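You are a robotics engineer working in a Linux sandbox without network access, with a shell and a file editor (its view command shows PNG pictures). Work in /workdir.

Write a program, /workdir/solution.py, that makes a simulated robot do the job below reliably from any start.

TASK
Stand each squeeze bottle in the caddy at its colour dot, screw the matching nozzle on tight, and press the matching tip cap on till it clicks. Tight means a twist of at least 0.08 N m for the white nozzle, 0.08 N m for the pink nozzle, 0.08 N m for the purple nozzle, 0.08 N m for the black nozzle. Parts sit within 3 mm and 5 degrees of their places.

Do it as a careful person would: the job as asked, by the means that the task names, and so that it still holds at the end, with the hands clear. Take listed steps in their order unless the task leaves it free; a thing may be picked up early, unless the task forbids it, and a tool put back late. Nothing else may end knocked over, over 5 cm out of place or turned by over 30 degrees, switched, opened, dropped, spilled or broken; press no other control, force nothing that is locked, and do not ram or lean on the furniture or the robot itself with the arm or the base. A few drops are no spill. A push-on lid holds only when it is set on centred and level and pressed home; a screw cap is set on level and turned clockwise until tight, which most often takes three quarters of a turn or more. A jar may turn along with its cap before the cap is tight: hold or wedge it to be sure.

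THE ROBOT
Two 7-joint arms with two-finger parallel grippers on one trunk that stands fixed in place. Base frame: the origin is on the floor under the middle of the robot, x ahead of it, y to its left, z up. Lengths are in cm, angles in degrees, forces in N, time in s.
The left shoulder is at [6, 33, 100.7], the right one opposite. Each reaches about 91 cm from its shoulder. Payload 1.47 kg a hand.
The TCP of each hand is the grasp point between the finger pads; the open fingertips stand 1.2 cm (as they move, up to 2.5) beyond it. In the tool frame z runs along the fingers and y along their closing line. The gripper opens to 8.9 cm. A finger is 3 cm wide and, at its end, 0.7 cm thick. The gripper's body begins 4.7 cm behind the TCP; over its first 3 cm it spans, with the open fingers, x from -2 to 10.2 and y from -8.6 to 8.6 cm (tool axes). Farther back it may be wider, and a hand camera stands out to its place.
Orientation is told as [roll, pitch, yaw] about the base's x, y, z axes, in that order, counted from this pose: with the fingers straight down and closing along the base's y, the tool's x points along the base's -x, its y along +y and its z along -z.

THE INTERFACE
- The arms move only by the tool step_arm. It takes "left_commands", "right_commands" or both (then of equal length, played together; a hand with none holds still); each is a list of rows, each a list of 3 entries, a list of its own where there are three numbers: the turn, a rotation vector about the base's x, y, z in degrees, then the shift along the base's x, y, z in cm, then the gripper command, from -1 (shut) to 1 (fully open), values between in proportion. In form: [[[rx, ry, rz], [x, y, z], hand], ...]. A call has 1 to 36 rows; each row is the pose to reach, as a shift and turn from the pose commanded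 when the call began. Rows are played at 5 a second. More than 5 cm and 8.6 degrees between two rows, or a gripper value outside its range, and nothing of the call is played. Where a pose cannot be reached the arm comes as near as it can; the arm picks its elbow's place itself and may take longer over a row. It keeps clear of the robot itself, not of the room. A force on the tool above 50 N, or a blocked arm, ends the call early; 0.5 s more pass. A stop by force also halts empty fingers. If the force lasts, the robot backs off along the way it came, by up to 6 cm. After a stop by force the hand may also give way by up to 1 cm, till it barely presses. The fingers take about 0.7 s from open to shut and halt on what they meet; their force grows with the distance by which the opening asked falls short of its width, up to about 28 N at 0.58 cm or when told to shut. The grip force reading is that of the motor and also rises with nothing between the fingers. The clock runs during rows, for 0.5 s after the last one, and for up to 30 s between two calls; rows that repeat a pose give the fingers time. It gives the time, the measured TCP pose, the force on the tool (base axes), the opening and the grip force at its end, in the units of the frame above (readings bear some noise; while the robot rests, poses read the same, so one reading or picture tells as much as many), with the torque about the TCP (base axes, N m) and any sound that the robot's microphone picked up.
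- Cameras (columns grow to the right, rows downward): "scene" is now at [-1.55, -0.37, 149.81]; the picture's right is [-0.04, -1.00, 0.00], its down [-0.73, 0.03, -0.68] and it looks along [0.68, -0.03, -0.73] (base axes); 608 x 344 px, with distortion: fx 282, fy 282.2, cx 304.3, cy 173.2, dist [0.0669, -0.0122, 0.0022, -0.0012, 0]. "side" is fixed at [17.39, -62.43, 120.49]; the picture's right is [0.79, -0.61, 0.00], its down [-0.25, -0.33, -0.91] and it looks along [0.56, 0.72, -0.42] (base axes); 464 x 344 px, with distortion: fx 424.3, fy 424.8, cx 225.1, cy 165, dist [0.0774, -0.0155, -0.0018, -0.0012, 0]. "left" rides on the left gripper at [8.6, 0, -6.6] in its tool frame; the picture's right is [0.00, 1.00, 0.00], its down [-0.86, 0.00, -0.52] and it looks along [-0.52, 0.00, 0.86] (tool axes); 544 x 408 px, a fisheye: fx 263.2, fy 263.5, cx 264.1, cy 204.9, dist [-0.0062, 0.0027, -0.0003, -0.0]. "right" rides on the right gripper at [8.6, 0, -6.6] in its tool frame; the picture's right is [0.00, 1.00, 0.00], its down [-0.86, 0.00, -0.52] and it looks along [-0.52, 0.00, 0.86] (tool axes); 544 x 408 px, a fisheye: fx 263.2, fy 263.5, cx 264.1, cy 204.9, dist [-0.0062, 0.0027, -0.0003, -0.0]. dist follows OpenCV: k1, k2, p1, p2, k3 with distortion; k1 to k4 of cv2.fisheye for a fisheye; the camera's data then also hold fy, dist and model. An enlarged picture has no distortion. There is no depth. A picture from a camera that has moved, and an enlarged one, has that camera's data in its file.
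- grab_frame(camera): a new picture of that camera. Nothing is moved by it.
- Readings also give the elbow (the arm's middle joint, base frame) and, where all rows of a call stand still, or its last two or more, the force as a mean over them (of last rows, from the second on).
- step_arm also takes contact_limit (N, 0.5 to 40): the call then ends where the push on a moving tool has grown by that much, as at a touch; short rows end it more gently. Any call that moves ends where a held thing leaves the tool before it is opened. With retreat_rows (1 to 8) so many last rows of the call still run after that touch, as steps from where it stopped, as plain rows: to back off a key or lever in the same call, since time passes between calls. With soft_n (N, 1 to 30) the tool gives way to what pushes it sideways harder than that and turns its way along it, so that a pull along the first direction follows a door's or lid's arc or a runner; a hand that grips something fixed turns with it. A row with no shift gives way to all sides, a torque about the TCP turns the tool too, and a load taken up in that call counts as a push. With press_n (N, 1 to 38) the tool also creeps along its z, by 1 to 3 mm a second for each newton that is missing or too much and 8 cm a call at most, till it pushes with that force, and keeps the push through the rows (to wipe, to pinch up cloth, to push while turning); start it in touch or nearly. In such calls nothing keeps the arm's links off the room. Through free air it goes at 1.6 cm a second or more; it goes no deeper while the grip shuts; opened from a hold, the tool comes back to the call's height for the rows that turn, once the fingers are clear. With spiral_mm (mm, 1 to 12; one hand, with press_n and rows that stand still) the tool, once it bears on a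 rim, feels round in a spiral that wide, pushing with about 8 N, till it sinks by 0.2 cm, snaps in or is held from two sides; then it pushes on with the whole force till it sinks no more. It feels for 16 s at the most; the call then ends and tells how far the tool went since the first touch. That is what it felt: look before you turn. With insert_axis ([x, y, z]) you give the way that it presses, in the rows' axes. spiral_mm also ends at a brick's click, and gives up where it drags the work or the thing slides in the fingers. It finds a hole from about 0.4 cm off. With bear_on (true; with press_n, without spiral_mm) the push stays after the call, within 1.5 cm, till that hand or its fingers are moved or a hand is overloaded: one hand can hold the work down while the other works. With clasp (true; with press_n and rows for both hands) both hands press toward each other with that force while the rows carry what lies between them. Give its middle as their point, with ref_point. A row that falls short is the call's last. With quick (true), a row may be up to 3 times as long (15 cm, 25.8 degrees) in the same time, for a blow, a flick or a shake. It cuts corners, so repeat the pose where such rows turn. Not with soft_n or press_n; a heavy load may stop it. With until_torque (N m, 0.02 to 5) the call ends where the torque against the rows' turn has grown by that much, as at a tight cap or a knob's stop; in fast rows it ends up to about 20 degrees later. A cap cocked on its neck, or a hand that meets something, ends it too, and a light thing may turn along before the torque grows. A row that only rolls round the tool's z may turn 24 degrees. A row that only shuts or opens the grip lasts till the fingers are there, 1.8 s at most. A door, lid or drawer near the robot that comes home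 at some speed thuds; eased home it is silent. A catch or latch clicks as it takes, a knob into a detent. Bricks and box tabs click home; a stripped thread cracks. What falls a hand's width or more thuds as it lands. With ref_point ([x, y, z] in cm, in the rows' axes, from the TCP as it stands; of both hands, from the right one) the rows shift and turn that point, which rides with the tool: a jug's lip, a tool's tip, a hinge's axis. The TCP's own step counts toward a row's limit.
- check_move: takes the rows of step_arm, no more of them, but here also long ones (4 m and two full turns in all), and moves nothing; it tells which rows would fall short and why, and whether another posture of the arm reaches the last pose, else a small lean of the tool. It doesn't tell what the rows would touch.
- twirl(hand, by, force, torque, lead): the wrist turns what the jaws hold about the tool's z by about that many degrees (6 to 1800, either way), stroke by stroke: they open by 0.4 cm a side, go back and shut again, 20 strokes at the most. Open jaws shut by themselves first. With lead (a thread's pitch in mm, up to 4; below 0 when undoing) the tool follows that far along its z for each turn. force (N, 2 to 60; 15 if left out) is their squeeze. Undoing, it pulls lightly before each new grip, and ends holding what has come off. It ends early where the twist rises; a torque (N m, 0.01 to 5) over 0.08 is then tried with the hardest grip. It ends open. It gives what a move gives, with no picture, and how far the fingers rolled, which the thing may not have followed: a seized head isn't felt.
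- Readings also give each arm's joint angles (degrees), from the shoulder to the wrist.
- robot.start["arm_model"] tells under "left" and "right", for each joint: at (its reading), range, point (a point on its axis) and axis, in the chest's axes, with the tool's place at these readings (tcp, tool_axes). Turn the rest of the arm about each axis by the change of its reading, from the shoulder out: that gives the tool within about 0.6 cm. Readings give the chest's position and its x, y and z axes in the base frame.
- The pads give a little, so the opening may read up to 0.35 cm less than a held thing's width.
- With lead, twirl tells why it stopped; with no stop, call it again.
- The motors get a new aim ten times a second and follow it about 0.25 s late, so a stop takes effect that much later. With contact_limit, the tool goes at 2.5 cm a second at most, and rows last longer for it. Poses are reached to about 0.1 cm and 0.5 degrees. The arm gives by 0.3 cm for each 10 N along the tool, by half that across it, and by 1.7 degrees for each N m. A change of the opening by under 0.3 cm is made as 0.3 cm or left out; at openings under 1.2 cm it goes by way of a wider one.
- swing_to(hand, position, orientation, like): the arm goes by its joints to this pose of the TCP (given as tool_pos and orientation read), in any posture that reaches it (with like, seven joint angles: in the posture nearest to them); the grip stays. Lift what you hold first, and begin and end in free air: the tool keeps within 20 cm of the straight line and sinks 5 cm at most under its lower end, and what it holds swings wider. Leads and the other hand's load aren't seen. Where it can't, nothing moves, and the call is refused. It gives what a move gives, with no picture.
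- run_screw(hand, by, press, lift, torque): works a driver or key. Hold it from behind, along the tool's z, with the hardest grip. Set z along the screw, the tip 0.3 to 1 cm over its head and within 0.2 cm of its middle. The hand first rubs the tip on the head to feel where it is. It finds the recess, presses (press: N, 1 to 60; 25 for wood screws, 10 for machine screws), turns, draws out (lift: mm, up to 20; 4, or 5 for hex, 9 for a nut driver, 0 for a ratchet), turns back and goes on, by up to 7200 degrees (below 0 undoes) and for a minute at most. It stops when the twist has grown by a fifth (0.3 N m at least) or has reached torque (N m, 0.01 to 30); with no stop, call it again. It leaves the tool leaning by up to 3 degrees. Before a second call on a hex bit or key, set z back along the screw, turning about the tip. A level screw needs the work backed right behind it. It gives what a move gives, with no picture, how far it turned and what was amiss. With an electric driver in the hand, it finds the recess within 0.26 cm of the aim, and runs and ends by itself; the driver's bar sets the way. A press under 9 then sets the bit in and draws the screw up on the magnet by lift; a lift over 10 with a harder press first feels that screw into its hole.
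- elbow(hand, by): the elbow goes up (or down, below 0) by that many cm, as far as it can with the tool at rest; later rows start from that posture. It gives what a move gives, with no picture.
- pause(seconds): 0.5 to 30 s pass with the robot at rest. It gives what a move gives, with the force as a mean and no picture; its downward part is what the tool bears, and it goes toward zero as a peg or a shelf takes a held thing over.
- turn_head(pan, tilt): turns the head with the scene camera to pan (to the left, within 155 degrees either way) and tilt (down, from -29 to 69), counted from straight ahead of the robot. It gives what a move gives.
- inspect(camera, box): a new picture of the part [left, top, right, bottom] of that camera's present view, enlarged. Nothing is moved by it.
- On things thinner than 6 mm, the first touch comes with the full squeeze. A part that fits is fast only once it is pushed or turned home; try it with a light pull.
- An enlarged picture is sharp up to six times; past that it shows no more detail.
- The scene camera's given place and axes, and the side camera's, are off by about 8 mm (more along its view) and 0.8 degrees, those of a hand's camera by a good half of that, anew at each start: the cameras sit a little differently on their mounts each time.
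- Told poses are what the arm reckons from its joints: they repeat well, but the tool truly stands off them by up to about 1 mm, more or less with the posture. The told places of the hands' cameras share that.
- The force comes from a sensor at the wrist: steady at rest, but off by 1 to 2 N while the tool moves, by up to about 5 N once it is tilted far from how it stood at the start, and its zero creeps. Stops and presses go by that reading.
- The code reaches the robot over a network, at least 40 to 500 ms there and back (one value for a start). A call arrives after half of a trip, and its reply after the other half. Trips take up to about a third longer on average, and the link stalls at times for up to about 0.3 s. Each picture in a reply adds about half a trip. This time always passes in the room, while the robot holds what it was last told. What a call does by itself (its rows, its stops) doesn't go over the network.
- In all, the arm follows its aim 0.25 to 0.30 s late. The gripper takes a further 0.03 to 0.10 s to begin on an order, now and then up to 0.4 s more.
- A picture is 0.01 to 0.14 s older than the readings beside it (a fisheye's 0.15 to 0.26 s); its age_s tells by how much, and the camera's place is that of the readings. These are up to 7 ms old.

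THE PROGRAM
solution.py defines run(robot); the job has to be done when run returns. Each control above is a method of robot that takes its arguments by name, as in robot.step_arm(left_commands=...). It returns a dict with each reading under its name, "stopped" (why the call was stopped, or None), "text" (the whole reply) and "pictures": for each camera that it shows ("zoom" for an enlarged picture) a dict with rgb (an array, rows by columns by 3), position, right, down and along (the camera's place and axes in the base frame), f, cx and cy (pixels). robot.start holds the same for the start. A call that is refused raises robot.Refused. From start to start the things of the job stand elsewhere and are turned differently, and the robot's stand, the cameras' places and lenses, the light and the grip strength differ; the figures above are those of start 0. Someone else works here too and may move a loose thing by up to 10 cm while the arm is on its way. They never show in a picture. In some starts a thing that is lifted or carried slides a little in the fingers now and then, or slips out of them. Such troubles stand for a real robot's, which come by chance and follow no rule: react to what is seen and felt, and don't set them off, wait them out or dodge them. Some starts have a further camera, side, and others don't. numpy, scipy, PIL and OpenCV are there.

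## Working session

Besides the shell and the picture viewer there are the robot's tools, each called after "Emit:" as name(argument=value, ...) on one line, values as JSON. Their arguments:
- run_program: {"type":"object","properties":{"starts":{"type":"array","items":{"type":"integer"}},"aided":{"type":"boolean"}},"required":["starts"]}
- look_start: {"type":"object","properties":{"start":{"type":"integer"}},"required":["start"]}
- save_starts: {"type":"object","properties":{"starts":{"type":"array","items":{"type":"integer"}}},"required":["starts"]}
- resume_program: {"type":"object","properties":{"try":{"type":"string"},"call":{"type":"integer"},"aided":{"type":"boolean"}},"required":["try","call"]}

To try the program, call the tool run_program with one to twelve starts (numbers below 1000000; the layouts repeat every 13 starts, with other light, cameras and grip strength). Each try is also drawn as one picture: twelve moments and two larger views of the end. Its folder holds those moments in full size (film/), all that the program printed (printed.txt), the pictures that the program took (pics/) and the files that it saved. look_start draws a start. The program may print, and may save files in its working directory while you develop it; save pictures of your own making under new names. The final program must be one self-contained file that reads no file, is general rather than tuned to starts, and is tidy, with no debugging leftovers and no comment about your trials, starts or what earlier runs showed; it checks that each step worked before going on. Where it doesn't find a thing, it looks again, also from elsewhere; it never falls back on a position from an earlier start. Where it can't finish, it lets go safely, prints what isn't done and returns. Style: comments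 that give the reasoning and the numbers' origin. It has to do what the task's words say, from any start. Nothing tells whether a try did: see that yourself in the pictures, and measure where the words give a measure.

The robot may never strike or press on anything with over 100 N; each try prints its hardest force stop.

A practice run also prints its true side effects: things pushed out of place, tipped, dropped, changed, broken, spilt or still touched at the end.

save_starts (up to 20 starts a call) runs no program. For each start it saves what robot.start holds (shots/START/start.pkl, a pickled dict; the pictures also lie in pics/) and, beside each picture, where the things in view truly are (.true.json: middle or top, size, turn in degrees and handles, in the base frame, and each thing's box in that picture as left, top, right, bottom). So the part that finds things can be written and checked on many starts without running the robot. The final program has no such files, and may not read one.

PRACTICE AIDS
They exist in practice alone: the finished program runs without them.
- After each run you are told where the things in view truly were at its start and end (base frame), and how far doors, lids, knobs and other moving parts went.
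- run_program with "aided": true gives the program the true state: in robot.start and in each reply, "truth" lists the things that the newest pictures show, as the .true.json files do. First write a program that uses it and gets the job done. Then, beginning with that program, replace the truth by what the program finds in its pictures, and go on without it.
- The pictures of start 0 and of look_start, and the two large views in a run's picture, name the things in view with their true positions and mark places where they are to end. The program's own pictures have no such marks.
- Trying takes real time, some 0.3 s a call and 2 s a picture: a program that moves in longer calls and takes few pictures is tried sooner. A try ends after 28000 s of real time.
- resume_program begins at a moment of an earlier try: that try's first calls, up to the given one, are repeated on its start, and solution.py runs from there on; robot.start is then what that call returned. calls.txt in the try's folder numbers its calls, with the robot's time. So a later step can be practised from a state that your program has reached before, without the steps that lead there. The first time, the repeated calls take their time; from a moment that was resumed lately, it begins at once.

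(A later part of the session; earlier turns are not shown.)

View /workdir/v/m.png

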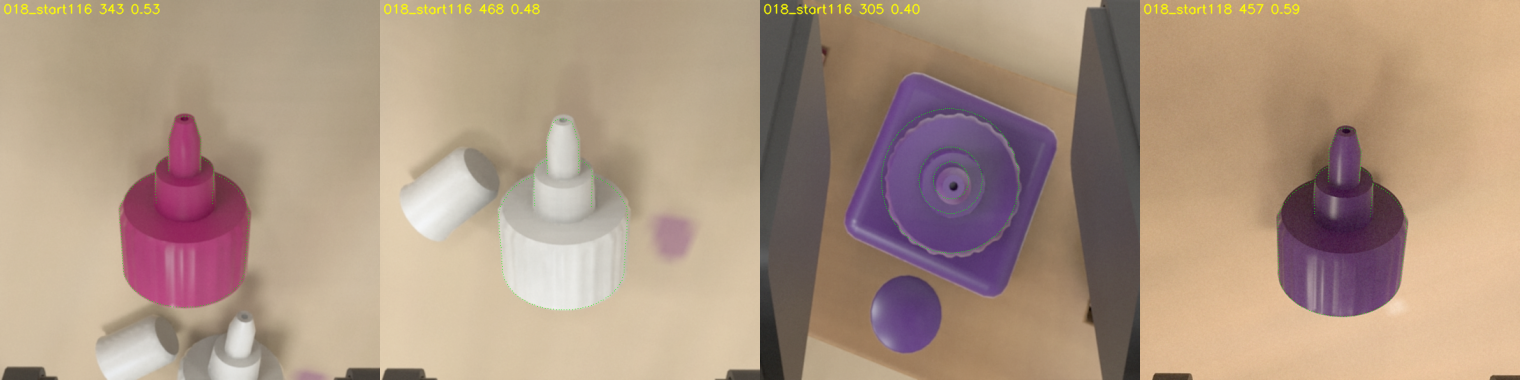

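```bash
cd /workdir && wc -l src/*.py && cat mk.sh && cat src/a_geom.py src/b_arm.py src/c_fit.py
```

```text
    88 src/a_geom.py
   120 src/b_arm.py
   157 src/c_fit.py
   138 src/d_things.py
   196 src/e_scene.py
   364 src/f_move.py
   146 src/g_hand.py
   415 src/h_job.py
   137 src/k0.py
   119 src/x_dev.py
    94 src/x_log.py
  1974 total
#!/bin/sh
cd /workdir; cat src/[a-v]_*.py > solution.py
[ "$1" = dev ] && cat src/x_log.py >> solution.py
python -c "import solution" && wc -l solution.py
import itertools
import math
import warnings

import cv2
import numpy as np
from scipy import ndimage, sparse, spatial, stats
from scipy.spatial.transform import Rotation

UP = np.array([0.0, 0.0, 1.0])
DOWN = np.diag([-1.0, 1.0, -1.0])       # the tool's axes at orientation [0, 0, 0]


class Trouble(Exception):
    """A step did not work; the caller looks again and decides what comes next."""


# ---------------------------------------------------------------- poses (cm, degrees)

def unit(v):
    return v / np.linalg.norm(v, axis=-1, keepdims=True)


def rot(v):
    return Rotation.from_rotvec(np.radians(np.asarray(v, float))).as_matrix()


def rotvec(R):
    return np.degrees(Rotation.from_matrix(R).as_rotvec())


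def pose(R, p):
    T = np.eye(4)
    T[:3, :3], T[:3, 3] = R, p
    return T


def apply(T, points):
    return np.asarray(points, float) @ T[:3, :3].T + T[:3, 3]


def shifted(T, d):
    return pose(T[:3, :3], T[:3, 3] + d)


def turned(T, v, about):
    R = rot(v)
    return pose(R @ T[:3, :3], R @ (T[:3, 3] - about) + about)


def between(A, B, s):
    v = rotvec(B[:3, :3] @ A[:3, :3].T)
    return pose(rot(v * s) @ A[:3, :3], A[:3, 3] + (B[:3, 3] - A[:3, 3]) * s)


def apart(A, B):
    """How far two poses differ: centimetres and degrees."""
    return math.dist(A[:3, 3], B[:3, 3]), np.linalg.norm(rotvec(A[:3, :3] @ B[:3, :3].T))


def heading(az):
    return np.array([math.cos(math.radians(az)), math.sin(math.radians(az)), 0.0])


def azimuth(v):
    return math.degrees(math.atan2(v[1], v[0]))


def wrap(angle, period=360.0):
    return (angle + period / 2) % period - period / 2


def tool_axes(az, lean):
    """Fingers closing level, the camera toward azimuth az, the fingers leaning that way from straight down."""
    return rot([0, 0, az]) @ rot([0, -lean, 0]) @ np.diag([1.0, -1.0, -1.0])


def spin(axis, degrees):
    """Rotation matrices about the y (1) or z (2) axis for an array of angles."""
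    a = np.radians(degrees)
    i, j = (2, 0) if axis == 1 else (0, 1)
    R = np.zeros(np.shape(a) + (3, 3))
    R[..., axis, axis] = 1
    R[..., i, i] = R[..., j, j] = np.cos(a)
    R[..., j, i], R[..., i, j] = np.sin(a), -np.sin(a)
    return R


# ---------------------------------------------------------------- the arm's geometry

FULL_OPEN = 8.9


def tip_reach(width):
    """How far the fingertips stand beyond the TCP: they swing on 5.5 cm links, 1.2 cm when open, 2.5 at most."""
    return math.sqrt(5.5 ** 2 - (width / 2 - 0.87) ** 2) - 2.98


def hand_balls(width):
    """The hand as balls (x, y, z, radius) in the tool frame, measured in pictures of it."""
    tip, half = tip_reach(width), width / 2
    balls = [(9.2, 0, -7.5, 2.5), (6.5, 0, -8.6, 1.0), (4.3, 0, -9.5, 1.0),         # camera on its stalk
             (-4.8, 0, -9.2, 2.1), (-4.8, 0, -11.2, 2.1),                           # box on the other side
             (0, 0, -15, 4.6), (0, 0, -6.5, 2.3)]
    for s in (-1, 1):
        balls += [(x, s * (half + 0.35), tip - z, 0.36) for x in (-1.2, 0, 1.2) for z in (0.36, 1.5, 2.8)]
        balls += [(0, s * (half + 0.7), tip - z, 0.75) for z in (1.7, 3.0)]
        balls += [(0, s * (half + 0.9), tip - 4.3, 1.3), (0, s * (half + 1.8), tip - 5.5, 1.3),
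                  (0, s * (half + 3.1), tip - 6.8, 1.4), (0, s * 3, -6.5, 2.3), (0, s * 1.5, -10.5, 3.9),
                  (0, s * 4, -14.5, 1.8), (1.2, s * 4, -5.5, 1.1), (-1.2, s * 4, -5.5, 1.1)]
    return np.array(balls, float)


class Kinematics:
    """A seven-joint arm whose joints turn about z, y, z, y, z, y, z when it stands stretched upward."""

    def __init__(self, start, hand):
        model = start["arm_model"][hand]
        chest = pose(np.array(start["chest axes"]).T, start["chest position"])
        R, t, points, axes = np.eye(3), np.zeros(3), [], []
        for point, axis, angle in zip(model["point"], model["axis"], model["at"]):      # back to all joints at zero
            points.append(R @ point + t)
            axes.append(R @ unit(np.array(axis)))
            R = rot(-angle * axes[-1]) @ R
            t = points[-1] - R @ point
        self.sign = np.sign(np.sum(axes, axis=1))
        self.shoulder = apply(chest, points[0])
        self.upper = (points[3] - points[0]) * [1, 0, 1]
        self.fore = (points[5] - points[3]) * [1, 0, 1]
        self.wrist = (R @ model["tcp"] + t - points[5]) * [1, 0, 1]
        self.tool = np.round(R @ np.array(model["tool_axes"]).T)
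        self.low, self.high = np.array(model["range"]).T
        # Folded further than this, the hand and its camera come near the arm's own links.
        self.high[3], self.low[5], self.high[5] = 150, -55, 135
        # The elbow is kept above the arm, where it is clear of the table and the trunk.
        self.low[:3], self.high[[0, 2]] = (-125, -75, -125), 125

    def links(self, q):
        """For postures q (n by 7): each link's turn, and the places of the elbow, the wrist and the TCP."""
        q = np.atleast_2d(q) * self.sign
        R = list(itertools.accumulate((spin(2 - i % 2, q[:, i]) for i in range(7)), np.matmul))
        elbow = self.shoulder + R[2] @ self.upper
        wrist = elbow + R[3] @ self.fore
        return R, elbow, wrist, wrist + R[5] @ self.wrist

    def tool_pose(self, q):
        R, _, _, tcp = self.links(q)
        return pose(R[6][0] @ self.tool, tcp[0])

    def balls(self, q):
        """Centres (n by m by 3) and radii of balls that cover the arm from its elbow to its wrist; and the tool's
        axes and place."""
        R, elbow, wrist, tcp = self.links(q)
        parts = [(R[3], elbow, [(0, 6.5, 0, 6), (0, -5, 0, 6), (-4, 6.5, 4, 5.7), (-7.7, 6, 8, 6), (-6, 0, 6, 6), (-7.7, 3, 14, 6),
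                                (-7.7, 0, 20, 5.5)]),
                 (R[4], wrist, [(0, 4, 0, 4.5), (0, -4, 0, 4.5), (0, 2, -7, 5), (0, -2, -7, 5)]),
                 (R[5], wrist, [(-7.6, 0, -0.5, 4.8), (-7.6, 0, 5, 4.4)])]
        centres = [np.einsum("nij,mj->nmi", turn, np.array(b)[:, :3]) + at[:, None] for turn, at, b in parts]
        return np.concatenate(centres, axis=1), np.array([b[3] for part in parts for b in part[2]]), R[6] @ self.tool, tcp

    def slack(self, q):
        """Degrees to the nearest joint limit."""
        return np.minimum(q - self.low, self.high - q).min(axis=-1)

    def postures(self, T):
        """All postures for the tool pose T, sampled over the last joint."""
        q7 = np.arange(-168.0, 169.0, 3.0)
        R6 = T[:3, :3] @ self.tool.T @ spin(2, -q7)
        w = T[:3, 3] - R6 @ self.wrist - self.shoulder
        a, b = np.linalg.norm(self.upper), np.linalg.norm(self.fore)
        straight = math.atan2(self.upper[0], self.upper[2]) - math.atan2(self.fore[0], self.fore[2])
        with np.errstate(invalid="ignore", divide="ignore"):
            q4 = np.degrees(straight + np.arccos((np.sum(w * w, 1) - a * a - b * b) / (2 * a * b)))
            # The forearm keeps a fixed angle to the shoulder-wrist line, and stands square to joint 6.
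            w3, f3 = unit(self.upper + spin(1, q4) @ self.fore), spin(1, q4) @ UP
            cos = np.sum(w3 * f3, 1, keepdims=True)
            n3, w, y6 = unit(f3 - cos * w3), unit(w), R6[:, :, 1]
            along = np.sum(y6 * w, 1, keepdims=True)
            e1 = unit(y6 - along * w)
            c = -cos * along / np.sqrt((1 - cos ** 2) * (1 - along ** 2))
            found = []
            for side in (-1, 1):
                n = c * e1 + side * np.sqrt(1 - c * c) * np.cross(w, e1)
                R3 = np.stack([w, n, np.cross(w, n)], 2) @ np.stack([w3, n3, np.cross(w3, n3)], 1)
                M = np.swapaxes(R3 @ spin(1, q4), 1, 2) @ R6
                q5, q6 = np.arctan2(-M[:, 0, 1], M[:, 1, 1]), np.arctan2(-M[:, 2, 0], M[:, 2, 2])
                for s in (-1, 1):
                    q123 = [np.arctan2(s * R3[:, 1, 2], s * R3[:, 0, 2]), s * np.arccos(R3[:, 2, 2]),
                            np.arctan2(s * R3[:, 2, 1], -s * R3[:, 2, 0])]
                    found.append(np.column_stack([*np.degrees(q123), q4, *np.degrees([q5, q6]), q7]) * self.sign)
            q = np.vstack(found)
            return q[(self.slack(q) > 6) & (q[:, 3] > math.degrees(straight) + 12)]

    def follow(self, q, T):
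        """The posture after a straight move from q to T with the least joint motion, as the arm's own control does."""
        for _ in range(60):
            R, elbow, wrist, tcp = (x if isinstance(x, list) else x[0] for x in self.links(q))
            error = np.r_[T[:3, 3] - tcp, 20 * np.radians(rotvec(T[:3, :3] @ (R[6][0] @ self.tool).T))]
            if np.abs(error).max() < 0.03:
                return q if self.slack(q) > 2 else None
            axes = np.array([R[i][0][:, 2 - i % 2] for i in range(7)]) * self.sign[:, None]
            at = np.array([self.shoulder] * 3 + [elbow, wrist, wrist, tcp])
            J = np.vstack([np.cross(axes, tcp - at).T, 20 * axes.T])
            dq = np.degrees(J.T @ np.linalg.solve(J @ J.T + 0.5 * np.eye(6), error))
            q = q + dq * min(1.0, 8 / np.abs(dq).max())
        return None


# ---------------------------------------------------------------- fitting shapes to pictures

class View:
    """An enlarged, hence undistorted, picture with its camera's pose (axes: right, down, along)."""

    def __init__(self, picture, camera):
        self.rgb = picture["rgb"].astype(np.float32)
        self.smooth = cv2.GaussianBlur(self.rgb, (0, 0), 0.9)
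        self.f, self.centre = picture["f"], np.array([picture["cx"], picture["cy"]])
        self.camera = camera

    @property
    def eye(self):
        return self.camera[:3, 3]

    def project(self, points):
        p = (np.asarray(points) - self.eye) @ self.camera[:3, :3]
        return self.centre + self.f * p[..., :2] / np.maximum(p[..., 2:], 0.5)

    def locate(self, uv, z):
        """The point at height z that is seen at this pixel."""
        ray = self.camera[:3, :3] @ np.r_[(uv - self.centre) / self.f, 1]
        return self.eye + ray * (z - self.eye[2]) / ray[2]

    def shows(self, uv, border=3):
        return np.all((uv > border) & (uv < np.array(self.rgb.shape[1::-1]) - 1 - border), axis=-1)

    def scale(self, point):
        """Pixels to the centimetre at that point."""
        return self.f / ((point - self.eye) @ self.camera[:3, 2])


def sample(image, uv):
    return cv2.remap(image, uv.astype(np.float32), None, cv2.INTER_LINEAR, borderMode=cv2.BORDER_REPLICATE)


class Piece:
    """A convex piece of a thing. A flat one stands for a rim or a mark, and hides nothing."""

    def __init__(self, points):
        self.points = np.array(points, float)
        flat = np.ptp(self.points, axis=0).min() < 1e-6
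        self.planes = None if flat else np.unique(spatial.ConvexHull(self.points).equations.round(4), axis=0)

    def hides(self, eye, points):
        if self.planes is None:
            return np.zeros(len(points), bool)
        normals, offsets = self.planes[:, :3].T, self.planes[:, 3] + 0.012      # shrunk, so as not to hide its own rims
        a, b = eye @ normals + offsets, points @ normals + offsets
        t = a / (a - b + 1e-12)
        return np.where(a > b, t, 0).max(1).clip(0) < np.where(a > b, 1, t).min(1).clip(max=1)


def lathe(*rings, at=(0, 0)):
    """A turned piece from its (radius, height) rings."""
    return Piece([np.r_[at, z] + r * heading(a) for r, z in rings for a in range(0, 360, 10)])


def cuboid(xs, ys, zs):
    return Piece(list(itertools.product(xs, ys, zs)))


def outline(view, T, shape, screens=()):
    """Points, in the shape's own frame, on the visible outlines of its pieces, and their outward normals in the
    picture. `screens` are (pose, shape) pairs that may stand in the way."""
    points, normals = [], []
    step = np.ptp(view.project(apply(T, np.vstack([p.points for p in shape]))), axis=0).max().clip(70, 500) / 70
    for piece in shape:
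        uv = view.project(apply(T, piece.points))
        loop = cv2.convexHull(uv.astype(np.float32), returnPoints=False)[:, 0]
        sides = uv[np.roll(loop, -1)] - uv[loop]
        ends = np.r_[0, np.cumsum(np.linalg.norm(sides, axis=1))]
        s = np.arange(step / 2, ends[-1], step)
        i = np.searchsorted(ends, s) - 1
        share = ((s - ends[i]) / (ends[i + 1] - ends[i]))[:, None]
        points.append((1 - share) * piece.points[loop[i]] + share * piece.points[np.roll(loop, -1)[i]])
        normals.append(unit(sides[i])[:, ::-1] * [1, -1])
    points, normals = np.vstack(points), np.vstack(normals)
    world = apply(T, points)
    seen = view.shows(view.project(world))
    for at, pieces in [(T, shape), *screens]:
        back = np.linalg.inv(at)
        eye, there = apply(back, view.eye), apply(back, world)
        for piece in pieces:
            seen[seen] = ~piece.hides(eye, there[seen])
    return points[seen], normals[seen]


def edges_across(view, uv, normals, reach):
    """Along each normal, at whole pixels from -reach to reach: how clear an edge lies there (0 to 1), and exactly where."""
    t = np.arange(-reach - 2, reach + 3)
    line = uv[:, None] + t[:, None] * normals[:, None]
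    beside = normals[:, None, ::-1] * [1.5, -1.5]
    left, middle, right = (sample(view.smooth, line + k * beside) for k in (-1, 0, 1))
    mean = (left + middle + right) / 3
    across = np.linalg.norm(mean[:, 2:] - mean[:, :-2], axis=-1) / 2
    slant = np.linalg.norm(right - left, axis=-1)[:, 2:-2] / 3
    a, b, c = across[:, :-2], across[:, 1:-1], across[:, 2:]
    # Contrast counts against the brightness there, since edges on dark things are fainter.
    strength = (b - slant).clip(0) / (1.2 + mean[:, 2:-2].mean(-1) / 50)
    clear = np.where((b > a) & (b >= c), strength ** 2 / (1 + strength ** 2), 0)
    return clear, t[2:-2] + (0.5 * (c - a) / (2 * b - a - c + 1e-6)).clip(-0.5, 0.5)


def fit(T, sights, shifts, turns=(), pivot=(0, 0, 0)):
    """Move a shape from pose T till its outline lies on edges. `sights` are (view, shape, screens). It may move by
    about each of the `shifts` (vectors, cm) and `turns` (rotation vectors, degrees, about the shape's point `pivot`)
    either way. Returns the pose, and how much of the outline lies on an edge (0 to 1)."""
    ways = np.array([np.r_[s, 0, 0, 0] for s in shifts] + [np.r_[0, 0, 0, r] for r in turns], float)
    n, pivot = len(ways), apply(T, pivot)
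    trials = np.random.default_rng(0).uniform(-1, 1, (min(4000, 14 ** n), n))

    def moved(x):
        return shifted(turned(T, x @ ways[:, 3:], pivot), x @ ways[:, :3])

    def measure(x, spread):
        """How far each outline point moves along its normal with each freedom (pixels), and the edges near it."""
        now, parts = moved(x), []
        for view, shape, screens in sights:
            points, normals = outline(view, now, shape, screens)
            if len(points):
                uv = view.project(apply(now, points))
                J = [np.sum((view.project(apply(moved(x + d), points)) - uv) * normals, 1) * 100 for d in np.eye(n) / 100]
                parts.append((view, uv, normals, np.array(J).T))
        if sum(len(p[1]) for p in parts) < 20:
            return None
        J = np.vstack([p[3] for p in parts])
        reach = int(min(150, spread * np.abs(J).sum(1).max())) + 5
        clear, where = zip(*(edges_across(*p[:3], reach) for p in parts))
        return J, reach, np.vstack(clear), np.vstack(where)

    x = np.zeros(n)
    # First a vote among many poses in a shrinking range, which stray edges cannot lead off ...
    for spread in (1.0, 0.5, 0.25, 0.1):
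        found = measure(x, spread)
        if found is None:
            return T, 0.0
        J, reach, clear, _ = found
        slack = max(1.2, spread * np.linalg.norm(J, axis=1).mean() * len(trials) ** (-1 / n))
        t = np.arange(-int(2 * slack) - 1, int(2 * slack) + 2)
        near = np.max([np.roll(clear, k, 1) * math.exp(-0.5 * (k / slack) ** 2) for k in t], axis=0)
        steps = np.vstack([np.zeros(n), trials * spread])
        cells = np.rint(steps @ J.T + reach).astype(int).clip(0, 2 * reach)
        votes = near[np.arange(len(J)), cells].mean(1) - 0.03 * np.sum((x + steps) ** 2, 1)
        x = x + steps[votes.argmax()]
    # ... then least squares on the nearest edges.
    for slack in (2.5, 1.8, 1.3, 1.3):
        found = measure(x, 0)
        if found is None:
            return T, 0.0
        J, _, clear, where = found
        weights = clear * np.exp(-0.5 * (where / slack) ** 2)
        weight, miss = weights.max(1), where[np.arange(len(J)), weights.argmax(1)]
        x = x + np.linalg.solve((J.T * weight) @ J + 20 * np.eye(n), J.T @ (weight * miss) - 20 * x)
    return moved(x), weight.mean()
```

```bash
cd /workdir && cat src/d_things.py src/e_scene.py
```

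```text
# ---------------------------------------------------------------- the things (sizes measured in close-ups)

TABLE = 74.0            # height of the table top, found by touch
COLOURS = ("white", "pink", "purple", "black")
FLAT = np.eye(3)[:2]


def rounded(half, height, r):
    corner = r * np.array([heading(a) * math.cos(e) + UP * math.sin(e) for a in (0, 30, 60, 90) for e in (0, .5, 1, 1.57)])
    corner += [half - r, half - r, height / 2 - r]
    return Piece(np.vstack([corner * s for s in itertools.product((-1, 1), repeat=3)]) + UP * height / 2)


class Kind:
    """A kind of part. Its frame has the origin in the middle of its base and z along its axis. `tilts` are the
    ways it can rest: upright (0), on its side (90), on its skirt's edge and its tip (120), or upside down (180)."""

    def __init__(self, name, level, radius, length, tilts, shape):
        self.name, self.level, self.radius, self.length, self.tilts, self.shape = name, level, radius, length, tilts, shape
        self.middle = UP * length / 2
        self.points = np.vstack([piece.points for piece in shape])

    def resting(self, xy, az, tilt):
        """Its pose on the table with its middle over xy."""
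        R = rot(UP * az) @ rot([0, tilt, 0])
        return pose(R, np.r_[xy[:2], TABLE - ((self.points - self.middle) @ R[2]).min()] - R @ self.middle)


BOTTLE = Kind("bottle", 0, 1.85, 7.6, (0, 90),
              [rounded(1.85, 6.0, 0.39), lathe((1.25, 5.5), (1.25, 6.1)), lathe((0.81, 5.5), (0.81, 7.6)), lathe((0.69, 7.6))])
NOZZLE = Kind("nozzle", 1, 1.28, 3.5, (0, 90, 120),
              [lathe((1.29, 0), (1.29, 1.43), (1.19, 1.61)), lathe((0.56, 1), (0.56, 2.4)), lathe((0.3, 2), (0.3, 3.1), (0.18, 3.5))])
CAP = Kind("tip cap", 2, 0.65, 1.65, (0, 90, 180),
           [lathe((0.625, 0.05), (0.625, 1.47), (0.5, 1.65)), lathe((0.69, 0), (0.57, 0.6))])

# The caddy's frame lies on the table under its middle, with y across it, from the dots toward the pockets.
CADDY_TOP = 3.08
POCKETS = [np.array([x, 0.755, 0.8]) for x in (-9, -3, 3, 9)]         # middles of the pockets' floors
DOTS = [np.array([x, -2.5, CADDY_TOP]) for x in (-9, -3, 3, 9)]
CADDY_MARKS = [cuboid(p[0] + np.array([-1.95, 1.95]), p[1] + np.array([-1.95, 1.95]), [CADDY_TOP]) for p in POCKETS]
CADDY_MARKS += [lathe((0.845, CADDY_TOP), at=d[:2]) for d in DOTS]
CADDY_BODY = [cuboid((-12.5, 12.5), (-3.75, 3.75), (0, CADDY_TOP))]


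def finger_shape(width):
    """Both fingers in the tool frame: each a blade with a pad inside and a rib outside."""
    def plate(half, ys, end, r):
        rim = [(half - r + r * math.cos(a), end - r + r * math.sin(a)) for a in np.linspace(0, 1.57, 5)] + [(half, tip - 4.5)]
        return Piece([(side * x, y, z) for x, z in rim for y in ys for side in (-1, 1)])

    tip, shape = tip_reach(width), []
    for s in (-1, 1):
        y = s * (width / 2 + np.array([0, 0.21, 0.3, 0.71, 1.41]))
        shape += [plate(1.465, y[[0, 2]], tip - 0.137, 0.28), plate(1.57, y[[1, 3]], tip, 0.36),
                  cuboid((-0.75, 0.75), y[[2, 4]], (tip - 4.5, tip - 1.12))]
    return shape


def knuckles(width):
    """What hides the view behind the fingers: their links and the palm."""
    tip, half = tip_reach(width), width / 2
    return [cuboid((-2, 2), (s * (half - 0.05), s * 9), (-9, tip - 3.05)) for s in (-1, 1)] + [cuboid((-2.2, 2.2), (-6, 6), (-12, -4.4))]


def lies(T):
    return abs(T[2, 2]) < 0.7


# ---------------------------------------------------------------- telling things by colour and outline

def tints(rgb, wood):
    """Masks of the colours, judged against the table's wood so that the light's cast and strength drop out.
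    In log ratios to green, wood stays within 0.04 of zero; white reads (red -0.11, blue 0.18), black the same but
    three times darker, pink (0.85, 0.7), purple (0.2, 0.8) and the caddy (0.15, -0.17)."""
    r, light, b = np.moveaxis(np.log((rgb + 8) / (wood + 8)), -1, 0)
    red, blue = r - light, b - light
    grey = (blue - red > 0.16) & (blue < 0.42) & (np.abs(red + 0.09) < 0.16) & (blue > 0.06)
    return {"white": grey & (light > -0.6),
            "black": (grey & (light < -0.6)) | ((light < -1.15) & (np.hypot(red, blue) < 0.4)),
            "pink": (red > 0.36) & (blue > 0.33) & (red > 0.62 * blue),
            "purple": (blue > 0.44) & (red > -0.1) & (red < 0.62 * blue),
            "caddy": (red - blue > 0.17) & (blue < -0.05) & (red > 0.04) & (red < 0.4),
            "wood": (np.hypot(red, blue) < 0.11) & (light > -0.9)}


def silhouette(view, T, shape):
    mask = np.zeros(view.rgb.shape[:2], np.uint8)
    for piece in shape:
        uv = view.project(apply(T, piece.points))
        cv2.fillConvexPoly(mask, cv2.convexHull(np.rint(uv * 8).astype(np.int32)), 1, shift=3)
    return mask


def grown(mask, pixels):
    return cv2.dilate(mask, np.ones((2 * int(pixels) + 1,) * 2, np.uint8)) > 0


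def surround(view, inside, kind, spot):
    """Weights for a silhouette: 1 inside it, and -1 in a band round it."""
    return 2.0 * inside - grown(inside, max(2, 0.3 * kind.radius * view.scale(spot)))


def match(view, mask, T, kind):
    """How well a part at T explains a colour's mask: the share of it that is covered, less what spills round it."""
    inside = silhouette(view, T, kind.shape)
    return surround(view, inside, kind, T[:3, 3])[mask].sum() / max(1, np.count_nonzero(inside))


def recognise(view, mask, kind, spot, screens=()):
    """The resting pose near `spot` in which a part of this kind best explains the picture, with a score up to 1."""
    seen = cv2.GaussianBlur(mask.astype(np.float32), (0, 0), 0.12 * view.scale(spot))
    reach = int(0.45 * kind.length * view.scale(spot))

    def slide(az, tilt):
        """Move this guess's silhouette over the mask to where it fits best."""
        T = kind.resting(spot, az, tilt)
        middle, weights = apply(T, kind.middle), surround(view, silhouette(view, T, kind.shape), kind, spot).astype(np.float32)
        x, y, w, h = cv2.boundingRect(np.uint8(weights != 0))
        if not w * h:
            return -math.inf, az, spot
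        window = np.pad(seen, reach)[y:y + h + 2 * reach, x:x + w + 2 * reach]
        _, cover, _, at = cv2.minMaxLoc(cv2.matchTemplate(window, weights[y:y + h, x:x + w], cv2.TM_CCORR))
        return cover - 0.3 * np.count_nonzero(weights > 0), az, view.locate(view.project(middle) + at - reach, middle[2])

    results = [(0.0, None)]
    for tilt in kind.tilts:
        turns = range(0, 360, 20) if tilt % 180 else range(0, 90, 18) if kind is BOTTLE else [0]
        guesses = sorted((slide(az, tilt) for az in turns), key=lambda guess: -guess[0])[:3]
        if kind is CAP and tilt == 90:          # its two ends look nearly alike
            guesses = [(cover, az + flip, xy) for cover, az, xy in guesses[:2] for flip in (0, 180)]
        for _, az, xy in guesses:
            T, edges = fit(kind.resting(xy, az, tilt), [(view, kind.shape, screens)], FLAT * 0.3 * kind.radius,
                           [UP * 18] if len(turns) > 1 else [], kind.middle)
            if view.shows(view.project(apply(T, kind.points))).all():
                results.append((0.6 * edges + 0.4 * match(view, mask, T, kind), T))
    return max(results, key=lambda result: result[0])


# ---------------------------------------------------------------- the table as last seen

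CELL = 0.125            # cm to a cell of the maps seen from above
MAP = np.array([40.0, -50.0])
MAP_CELLS = (440, 840)
MAP_X, MAP_Y = np.indices(MAP_CELLS) * CELL + MAP[:, None, None]


def block(T, half_x, half_y, top, rounding=0.0):
    """An upright obstacle: x, y, turn, half sizes, the radius of its corners, and the height of its top."""
    return [T[0, 3], T[1, 3], azimuth(T[:3, 0] + T[:3, 2]), half_x, half_y, rounding, top]


def region(x0, x1, y0, y1, top):
    return [(x0 + x1) / 2, (y0 + y1) / 2, 0, (x1 - x0) / 2, (y1 - y0) / 2, 0, top]


def part_blocks(kind, T):
    top, middle = apply(T, kind.points)[:, 2].max(), shifted(T, T[:3, :3] @ kind.middle)
    if lies(T):
        return [block(middle, kind.length / 2, kind.radius, top)]
    if kind is BOTTLE:
        return [block(T, 1.85, 1.85, top - 1.5, 0.39), block(T, 0.9, 0.9, top, 0.9)]
    if kind is NOZZLE:
        return [block(T, 1.3, 1.3, top - 1.9, 1.3), block(T, 0.56, 0.56, top, 0.56)]
    return [block(T, 0.69, 0.69, top, 0.69)]


def clearance(centres, radii, blocks):
    """The smallest gap between each set of balls (the last but one axis of `centres`) and the blocks."""
    x, y, turn, half_x, half_y, rounding, top = np.asarray(blocks, np.float32).T
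    centres = np.asarray(centres, np.float32)[..., None, :]
    dx, dy, dz = centres[..., 0] - x, centres[..., 1] - y, centres[..., 2] - top
    cos, sin = np.cos(np.radians(turn)), np.sin(np.radians(turn))
    a, b = np.abs(dx * cos + dy * sin) - half_x + rounding, np.abs(dy * cos - dx * sin) - half_y + rounding
    flat = np.hypot(a.clip(0), b.clip(0)) + np.maximum(a, b).clip(max=0) - rounding
    gap = np.hypot(flat.clip(0), dz.clip(0)) + np.maximum(flat, dz).clip(max=0)
    return (gap.min(-1) - radii).min(-1)


def covered(view, things):
    """Where these (pose, shape) pairs are in the picture, with a little to spare."""
    return grown(sum((silhouette(view, *thing) for thing in things), np.zeros(view.rgb.shape[:2], np.uint8)), 2)


def from_above(view, image, z):
    """The image as a map of the plane at height z: rows go along x, columns along y."""
    uv = view.project(np.dstack([MAP_X, MAP_Y, np.full(MAP_CELLS, z)]))
    return sample(image.astype(np.float32), uv) * view.shows(uv, 0)


def beyond(T):
    """A map of how far each place lies along the y axis of T."""
    return (MAP_X - T[0, 3]) * T[0, 1] + (MAP_Y - T[1, 3]) * T[1, 1]


def blobs(mask):
    """Each patch of a map as a rectangle: its pose on the table, half sizes and area."""
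    for contour in cv2.findContours(mask.astype(np.uint8), cv2.RETR_EXTERNAL, cv2.CHAIN_APPROX_SIMPLE)[0]:
        xy, size, turn = cv2.minAreaRect((contour[:, 0, ::-1] * CELL + MAP).astype(np.float32))
        yield pose(rot(UP * turn), [*xy, TABLE]), np.array(size) / 2 + CELL / 2, cv2.contourArea(contour) * CELL ** 2


class Scene:
    def __init__(self):
        self.front = self.left = self.caddy = None      # the table's edges (x, y) and the caddy's pose
        self.leaflet = None                             # a pose on the line where it stands, with y pointing into it
        self.pocket = {}                                # colour: the number of the pocket behind its dot
        self.built = {colour: [] for colour in COLOURS}     # colour: the (kind, pose) of what is in place
        self.loose = {}                                 # (kind, colour): the pose of a part recognised on the table
        self.other = np.zeros(MAP_CELLS, bool)          # a map of all else that is on the table ...
        self.litter = []                                # ... and blocks for it
        self.view = self.masks = self.foreign = self.in_view = None

    def blocks(self, without=None, taking=None):
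        """All obstacles but the parts of colour `without` that stand in the caddy, or the loose part `taking`."""
        robot = [region(-25, 22, -45, 45, 75), region(-10, 8, -9, 9, 165)]          # its trunk and its head's post
        if self.leaflet is None:
            return robot + [region(44, 130, -150, 150, TABLE + 9), region(44, 130, 24, 150, 91.5),
                            region(60, 130, 30, 150, 106), region(80, 130, -150, 150, 125)]
        # The counter stands 2 cm from the table, 17 cm higher, with handles in front and taller things further back.
        # The leaflet leans backward.
        front, left = self.front, self.left
        fixed = [region(front, 130, -150, left, TABLE), region(front - 2, 130, left + 1.8, 150, 91.5),
                 region(front - 5, 130, left + 7, 150, 88), region(front + 14, 130, left + 9, 150, 106),
                 block(self.caddy, 12.5, 3.75, TABLE + 3.2)]
        fixed += [block(shifted(self.leaflet, self.leaflet[:3, 1] * (20 + back)), 28, 20, top) for back, top in ((-0.8, 84), (0.8, 125))]
        parts = [(key[0], T) for key, T in self.loose.items() if key != taking]
        parts += [part for colour, stack in self.built.items() if colour != without for part in stack]
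        return robot + fixed + self.litter + [b for part in parts for b in part_blocks(*part)]

    def standing(self):
        """What is in the caddy, as things that may hide others."""
        return [(T, kind.shape) for parts in self.built.values() for kind, T in parts]

    def seat(self, colour):
        return self.caddy @ pose(np.eye(3), POCKETS[self.pocket[colour]])

    def find_caddy(self, view, masks):
        patch = cv2.morphologyEx(from_above(view, masks["caddy"], TABLE + CADDY_TOP), cv2.MORPH_CLOSE, np.ones((9, 9)))
        starts = [] if self.caddy is None else [self.caddy]
        for T, half, _ in blobs(patch > 0.5):
            if 10.5 < half.max() < 15 and 2.8 < half.min() < 6:
                T = T if half[0] > half[1] else T @ pose(rot(UP * 90), np.zeros(3))
                starts.append(T if T[0, 1] > 0 else T @ pose(rot(UP * 180), np.zeros(3)))
        for T in starts:
            T, score = fit(T, [(view, CADDY_MARKS, self.standing())], FLAT * 1.3, [UP * 4])
            if score > 0.5:
                break
        else:
            raise Trouble("the caddy is not in sight")
        if not self.pocket:
            discs = [silhouette(view, T, [lathe((0.6, d[2]), at=d[:2])]) > 0 for d in DOTS]
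            share = np.array([[masks[colour][disc].mean() for disc in discs] for colour in COLOURS])
            order = max(itertools.permutations(range(4)), key=lambda o: share[range(4), o].sum())
            if np.sort(share[range(4), order])[1] < 0.4:
                raise Trouble("the caddy's dots cannot be told apart")
            self.pocket = dict(zip(COLOURS, order))
        # Two looks from afar differ by up to 0.8 cm; beyond that it has been moved, with all that is in it.
        if self.caddy is not None and np.any(np.greater(apart(T, self.caddy), (1, 3))):
            carry = T @ np.linalg.inv(self.caddy)
            self.built = {colour: [(kind, carry @ at) for kind, at in parts] for colour, parts in self.built.items()}
        return T

    def find_leaflet(self, view, masks):
        """Its foot is where the white begins behind the caddy. If that is not seen, take it to be right behind."""
        white = (from_above(view, masks["white"], TABLE) > 0.5) & (beyond(self.caddy) > 3.75) & (np.abs(MAP_Y - self.caddy[1, 3]) < 13)
        columns = np.flatnonzero(white.any(0))
        if len(columns) * CELL < 15:
            return shifted(self.caddy, self.caddy[:3, 1] * 5)
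        y, x = MAP_Y[0, columns], MAP_X[white.argmax(0)[columns], 0]
        slope = stats.theilslopes(x, y)[0]
        return pose(rot(UP * azimuth([-slope, -1])), [np.percentile(x - slope * (y - y.mean()), 20), y.mean(), TABLE])

    def update(self, view, wood, blind):
        """Read a picture of the whole table; `blind` marks where the hand is in the way."""
        masks = {name: mask & ~blind for name, mask in tints(view.smooth, wood).items()}
        top = from_above(view, masks["wood"], TABLE) > 0.5
        if self.caddy is None:
            top = cv2.morphologyEx(top.astype(np.uint8), cv2.MORPH_OPEN, np.ones((9, 9)))
            rows, columns = np.flatnonzero(top.sum(1) * CELL > 15), np.flatnonzero(top.sum(0) * CELL > 10)
            if not len(rows) or not len(columns):
                raise Trouble("the table is not in sight")
            self.front, self.left = MAP + CELL * np.array([rows[0], columns[-1]])
        self.caddy = self.find_caddy(view, masks)
        if self.leaflet is None:
            self.leaflet = self.find_leaflet(view, masks)
        taken = covered(view, [(self.caddy, CADDY_MARKS), *self.standing()]) | blind
        self.view, self.masks = view, {colour: masks[colour] & ~taken for colour in COLOURS}
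        self.foreign = (~masks["wood"] & ~taken & ~covered(view, [(self.caddy, CADDY_BODY)])) | np.any(list(self.masks.values()), axis=0)
        self.in_view = from_above(view, ~blind, TABLE) > 0.5
        self.loose = {(kind, colour): T for (kind, colour), T in self.loose.items()
                      if not view.shows(view.project(apply(T, kind.points))).all() or match(view, self.masks[colour], T, kind) > 0.3}
        self.map_litter()

    def unexplained(self, mask, z):
        """A map of this mask of the last picture, without the parts that have been recognised."""
        parts = covered(self.view, [(T, kind.shape) for (kind, _), T in self.loose.items()])
        return from_above(self.view, mask & ~parts, z)

    def map_litter(self):
        """Blocks for what has not been recognised; out of view, things are taken to be as they were."""
        other = np.where(self.in_view, self.unexplained(self.foreign, TABLE) > 0.5, self.other) & self.table_map(0.5)
        self.other = cv2.morphologyEx(other.astype(np.uint8), cv2.MORPH_OPEN, np.ones((5, 5))) > 0
        # Heights go by size: tip caps, nozzles, and the cups, rack and tray, or a bottle while one is missing.
        # Stains are too small, or pass for caps.
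        tall = 4.7 if all(self.built[colour] or (BOTTLE, colour) in self.loose for colour in COLOURS) else BOTTLE.length
        self.litter = [block(T, *(half + 0.25), TABLE + (1.7 if area < 3.2 else 3.6 if area < 11 else tall), min(half.min() * 0.6, 1))
                       for T, half, area in blobs(self.other) if area > 0.7]

    def table_map(self, border):
        """Where the table is, in front of the leaflet."""
        return (MAP_X > self.front + border) & (MAP_Y < self.left - border) & (beyond(self.leaflet) < -1)

    def search(self, kind, colour, examine):
        """Examine the patches of this colour that stand out most at the part's size, and note the best pose if it is
        good enough: such parts score 0.7 to 0.9, and other things under 0.6."""
        z = TABLE + kind.length * (0.6 if kind is BOTTLE else 0.4)
        patch = self.unexplained(self.masks[colour], z) * self.table_map(0)
        size = kind.radius * 0.8 / CELL
        peaks = cv2.GaussianBlur(patch, (0, 0), size) - cv2.GaussianBlur(patch, (0, 0), 2 * size)
        patches, _ = ndimage.label(self.other)
        clutter = self.other & (np.bincount(patches.ravel())[patches] * CELL ** 2 > 50)
        peaks *= np.where(grown(clutter.astype(np.uint8), 1 / CELL), 0.5, 1)        # the rack and the gloves are white too
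        found = (0.62, None)
        for _ in range(7):
            _, height, _, at = cv2.minMaxLoc(peaks)
            if height < 0.06 or found[0] > 0.72:
                break
            found = max(found, examine(np.r_[MAP + CELL * np.array(at[::-1]), z]), key=lambda result: result[0])
            cv2.circle(peaks, at, int(2.2 * kind.radius / CELL), 0, -1)
        if found[1] is not None:
            self.loose[kind, colour] = found[1]
            self.map_litter()
```

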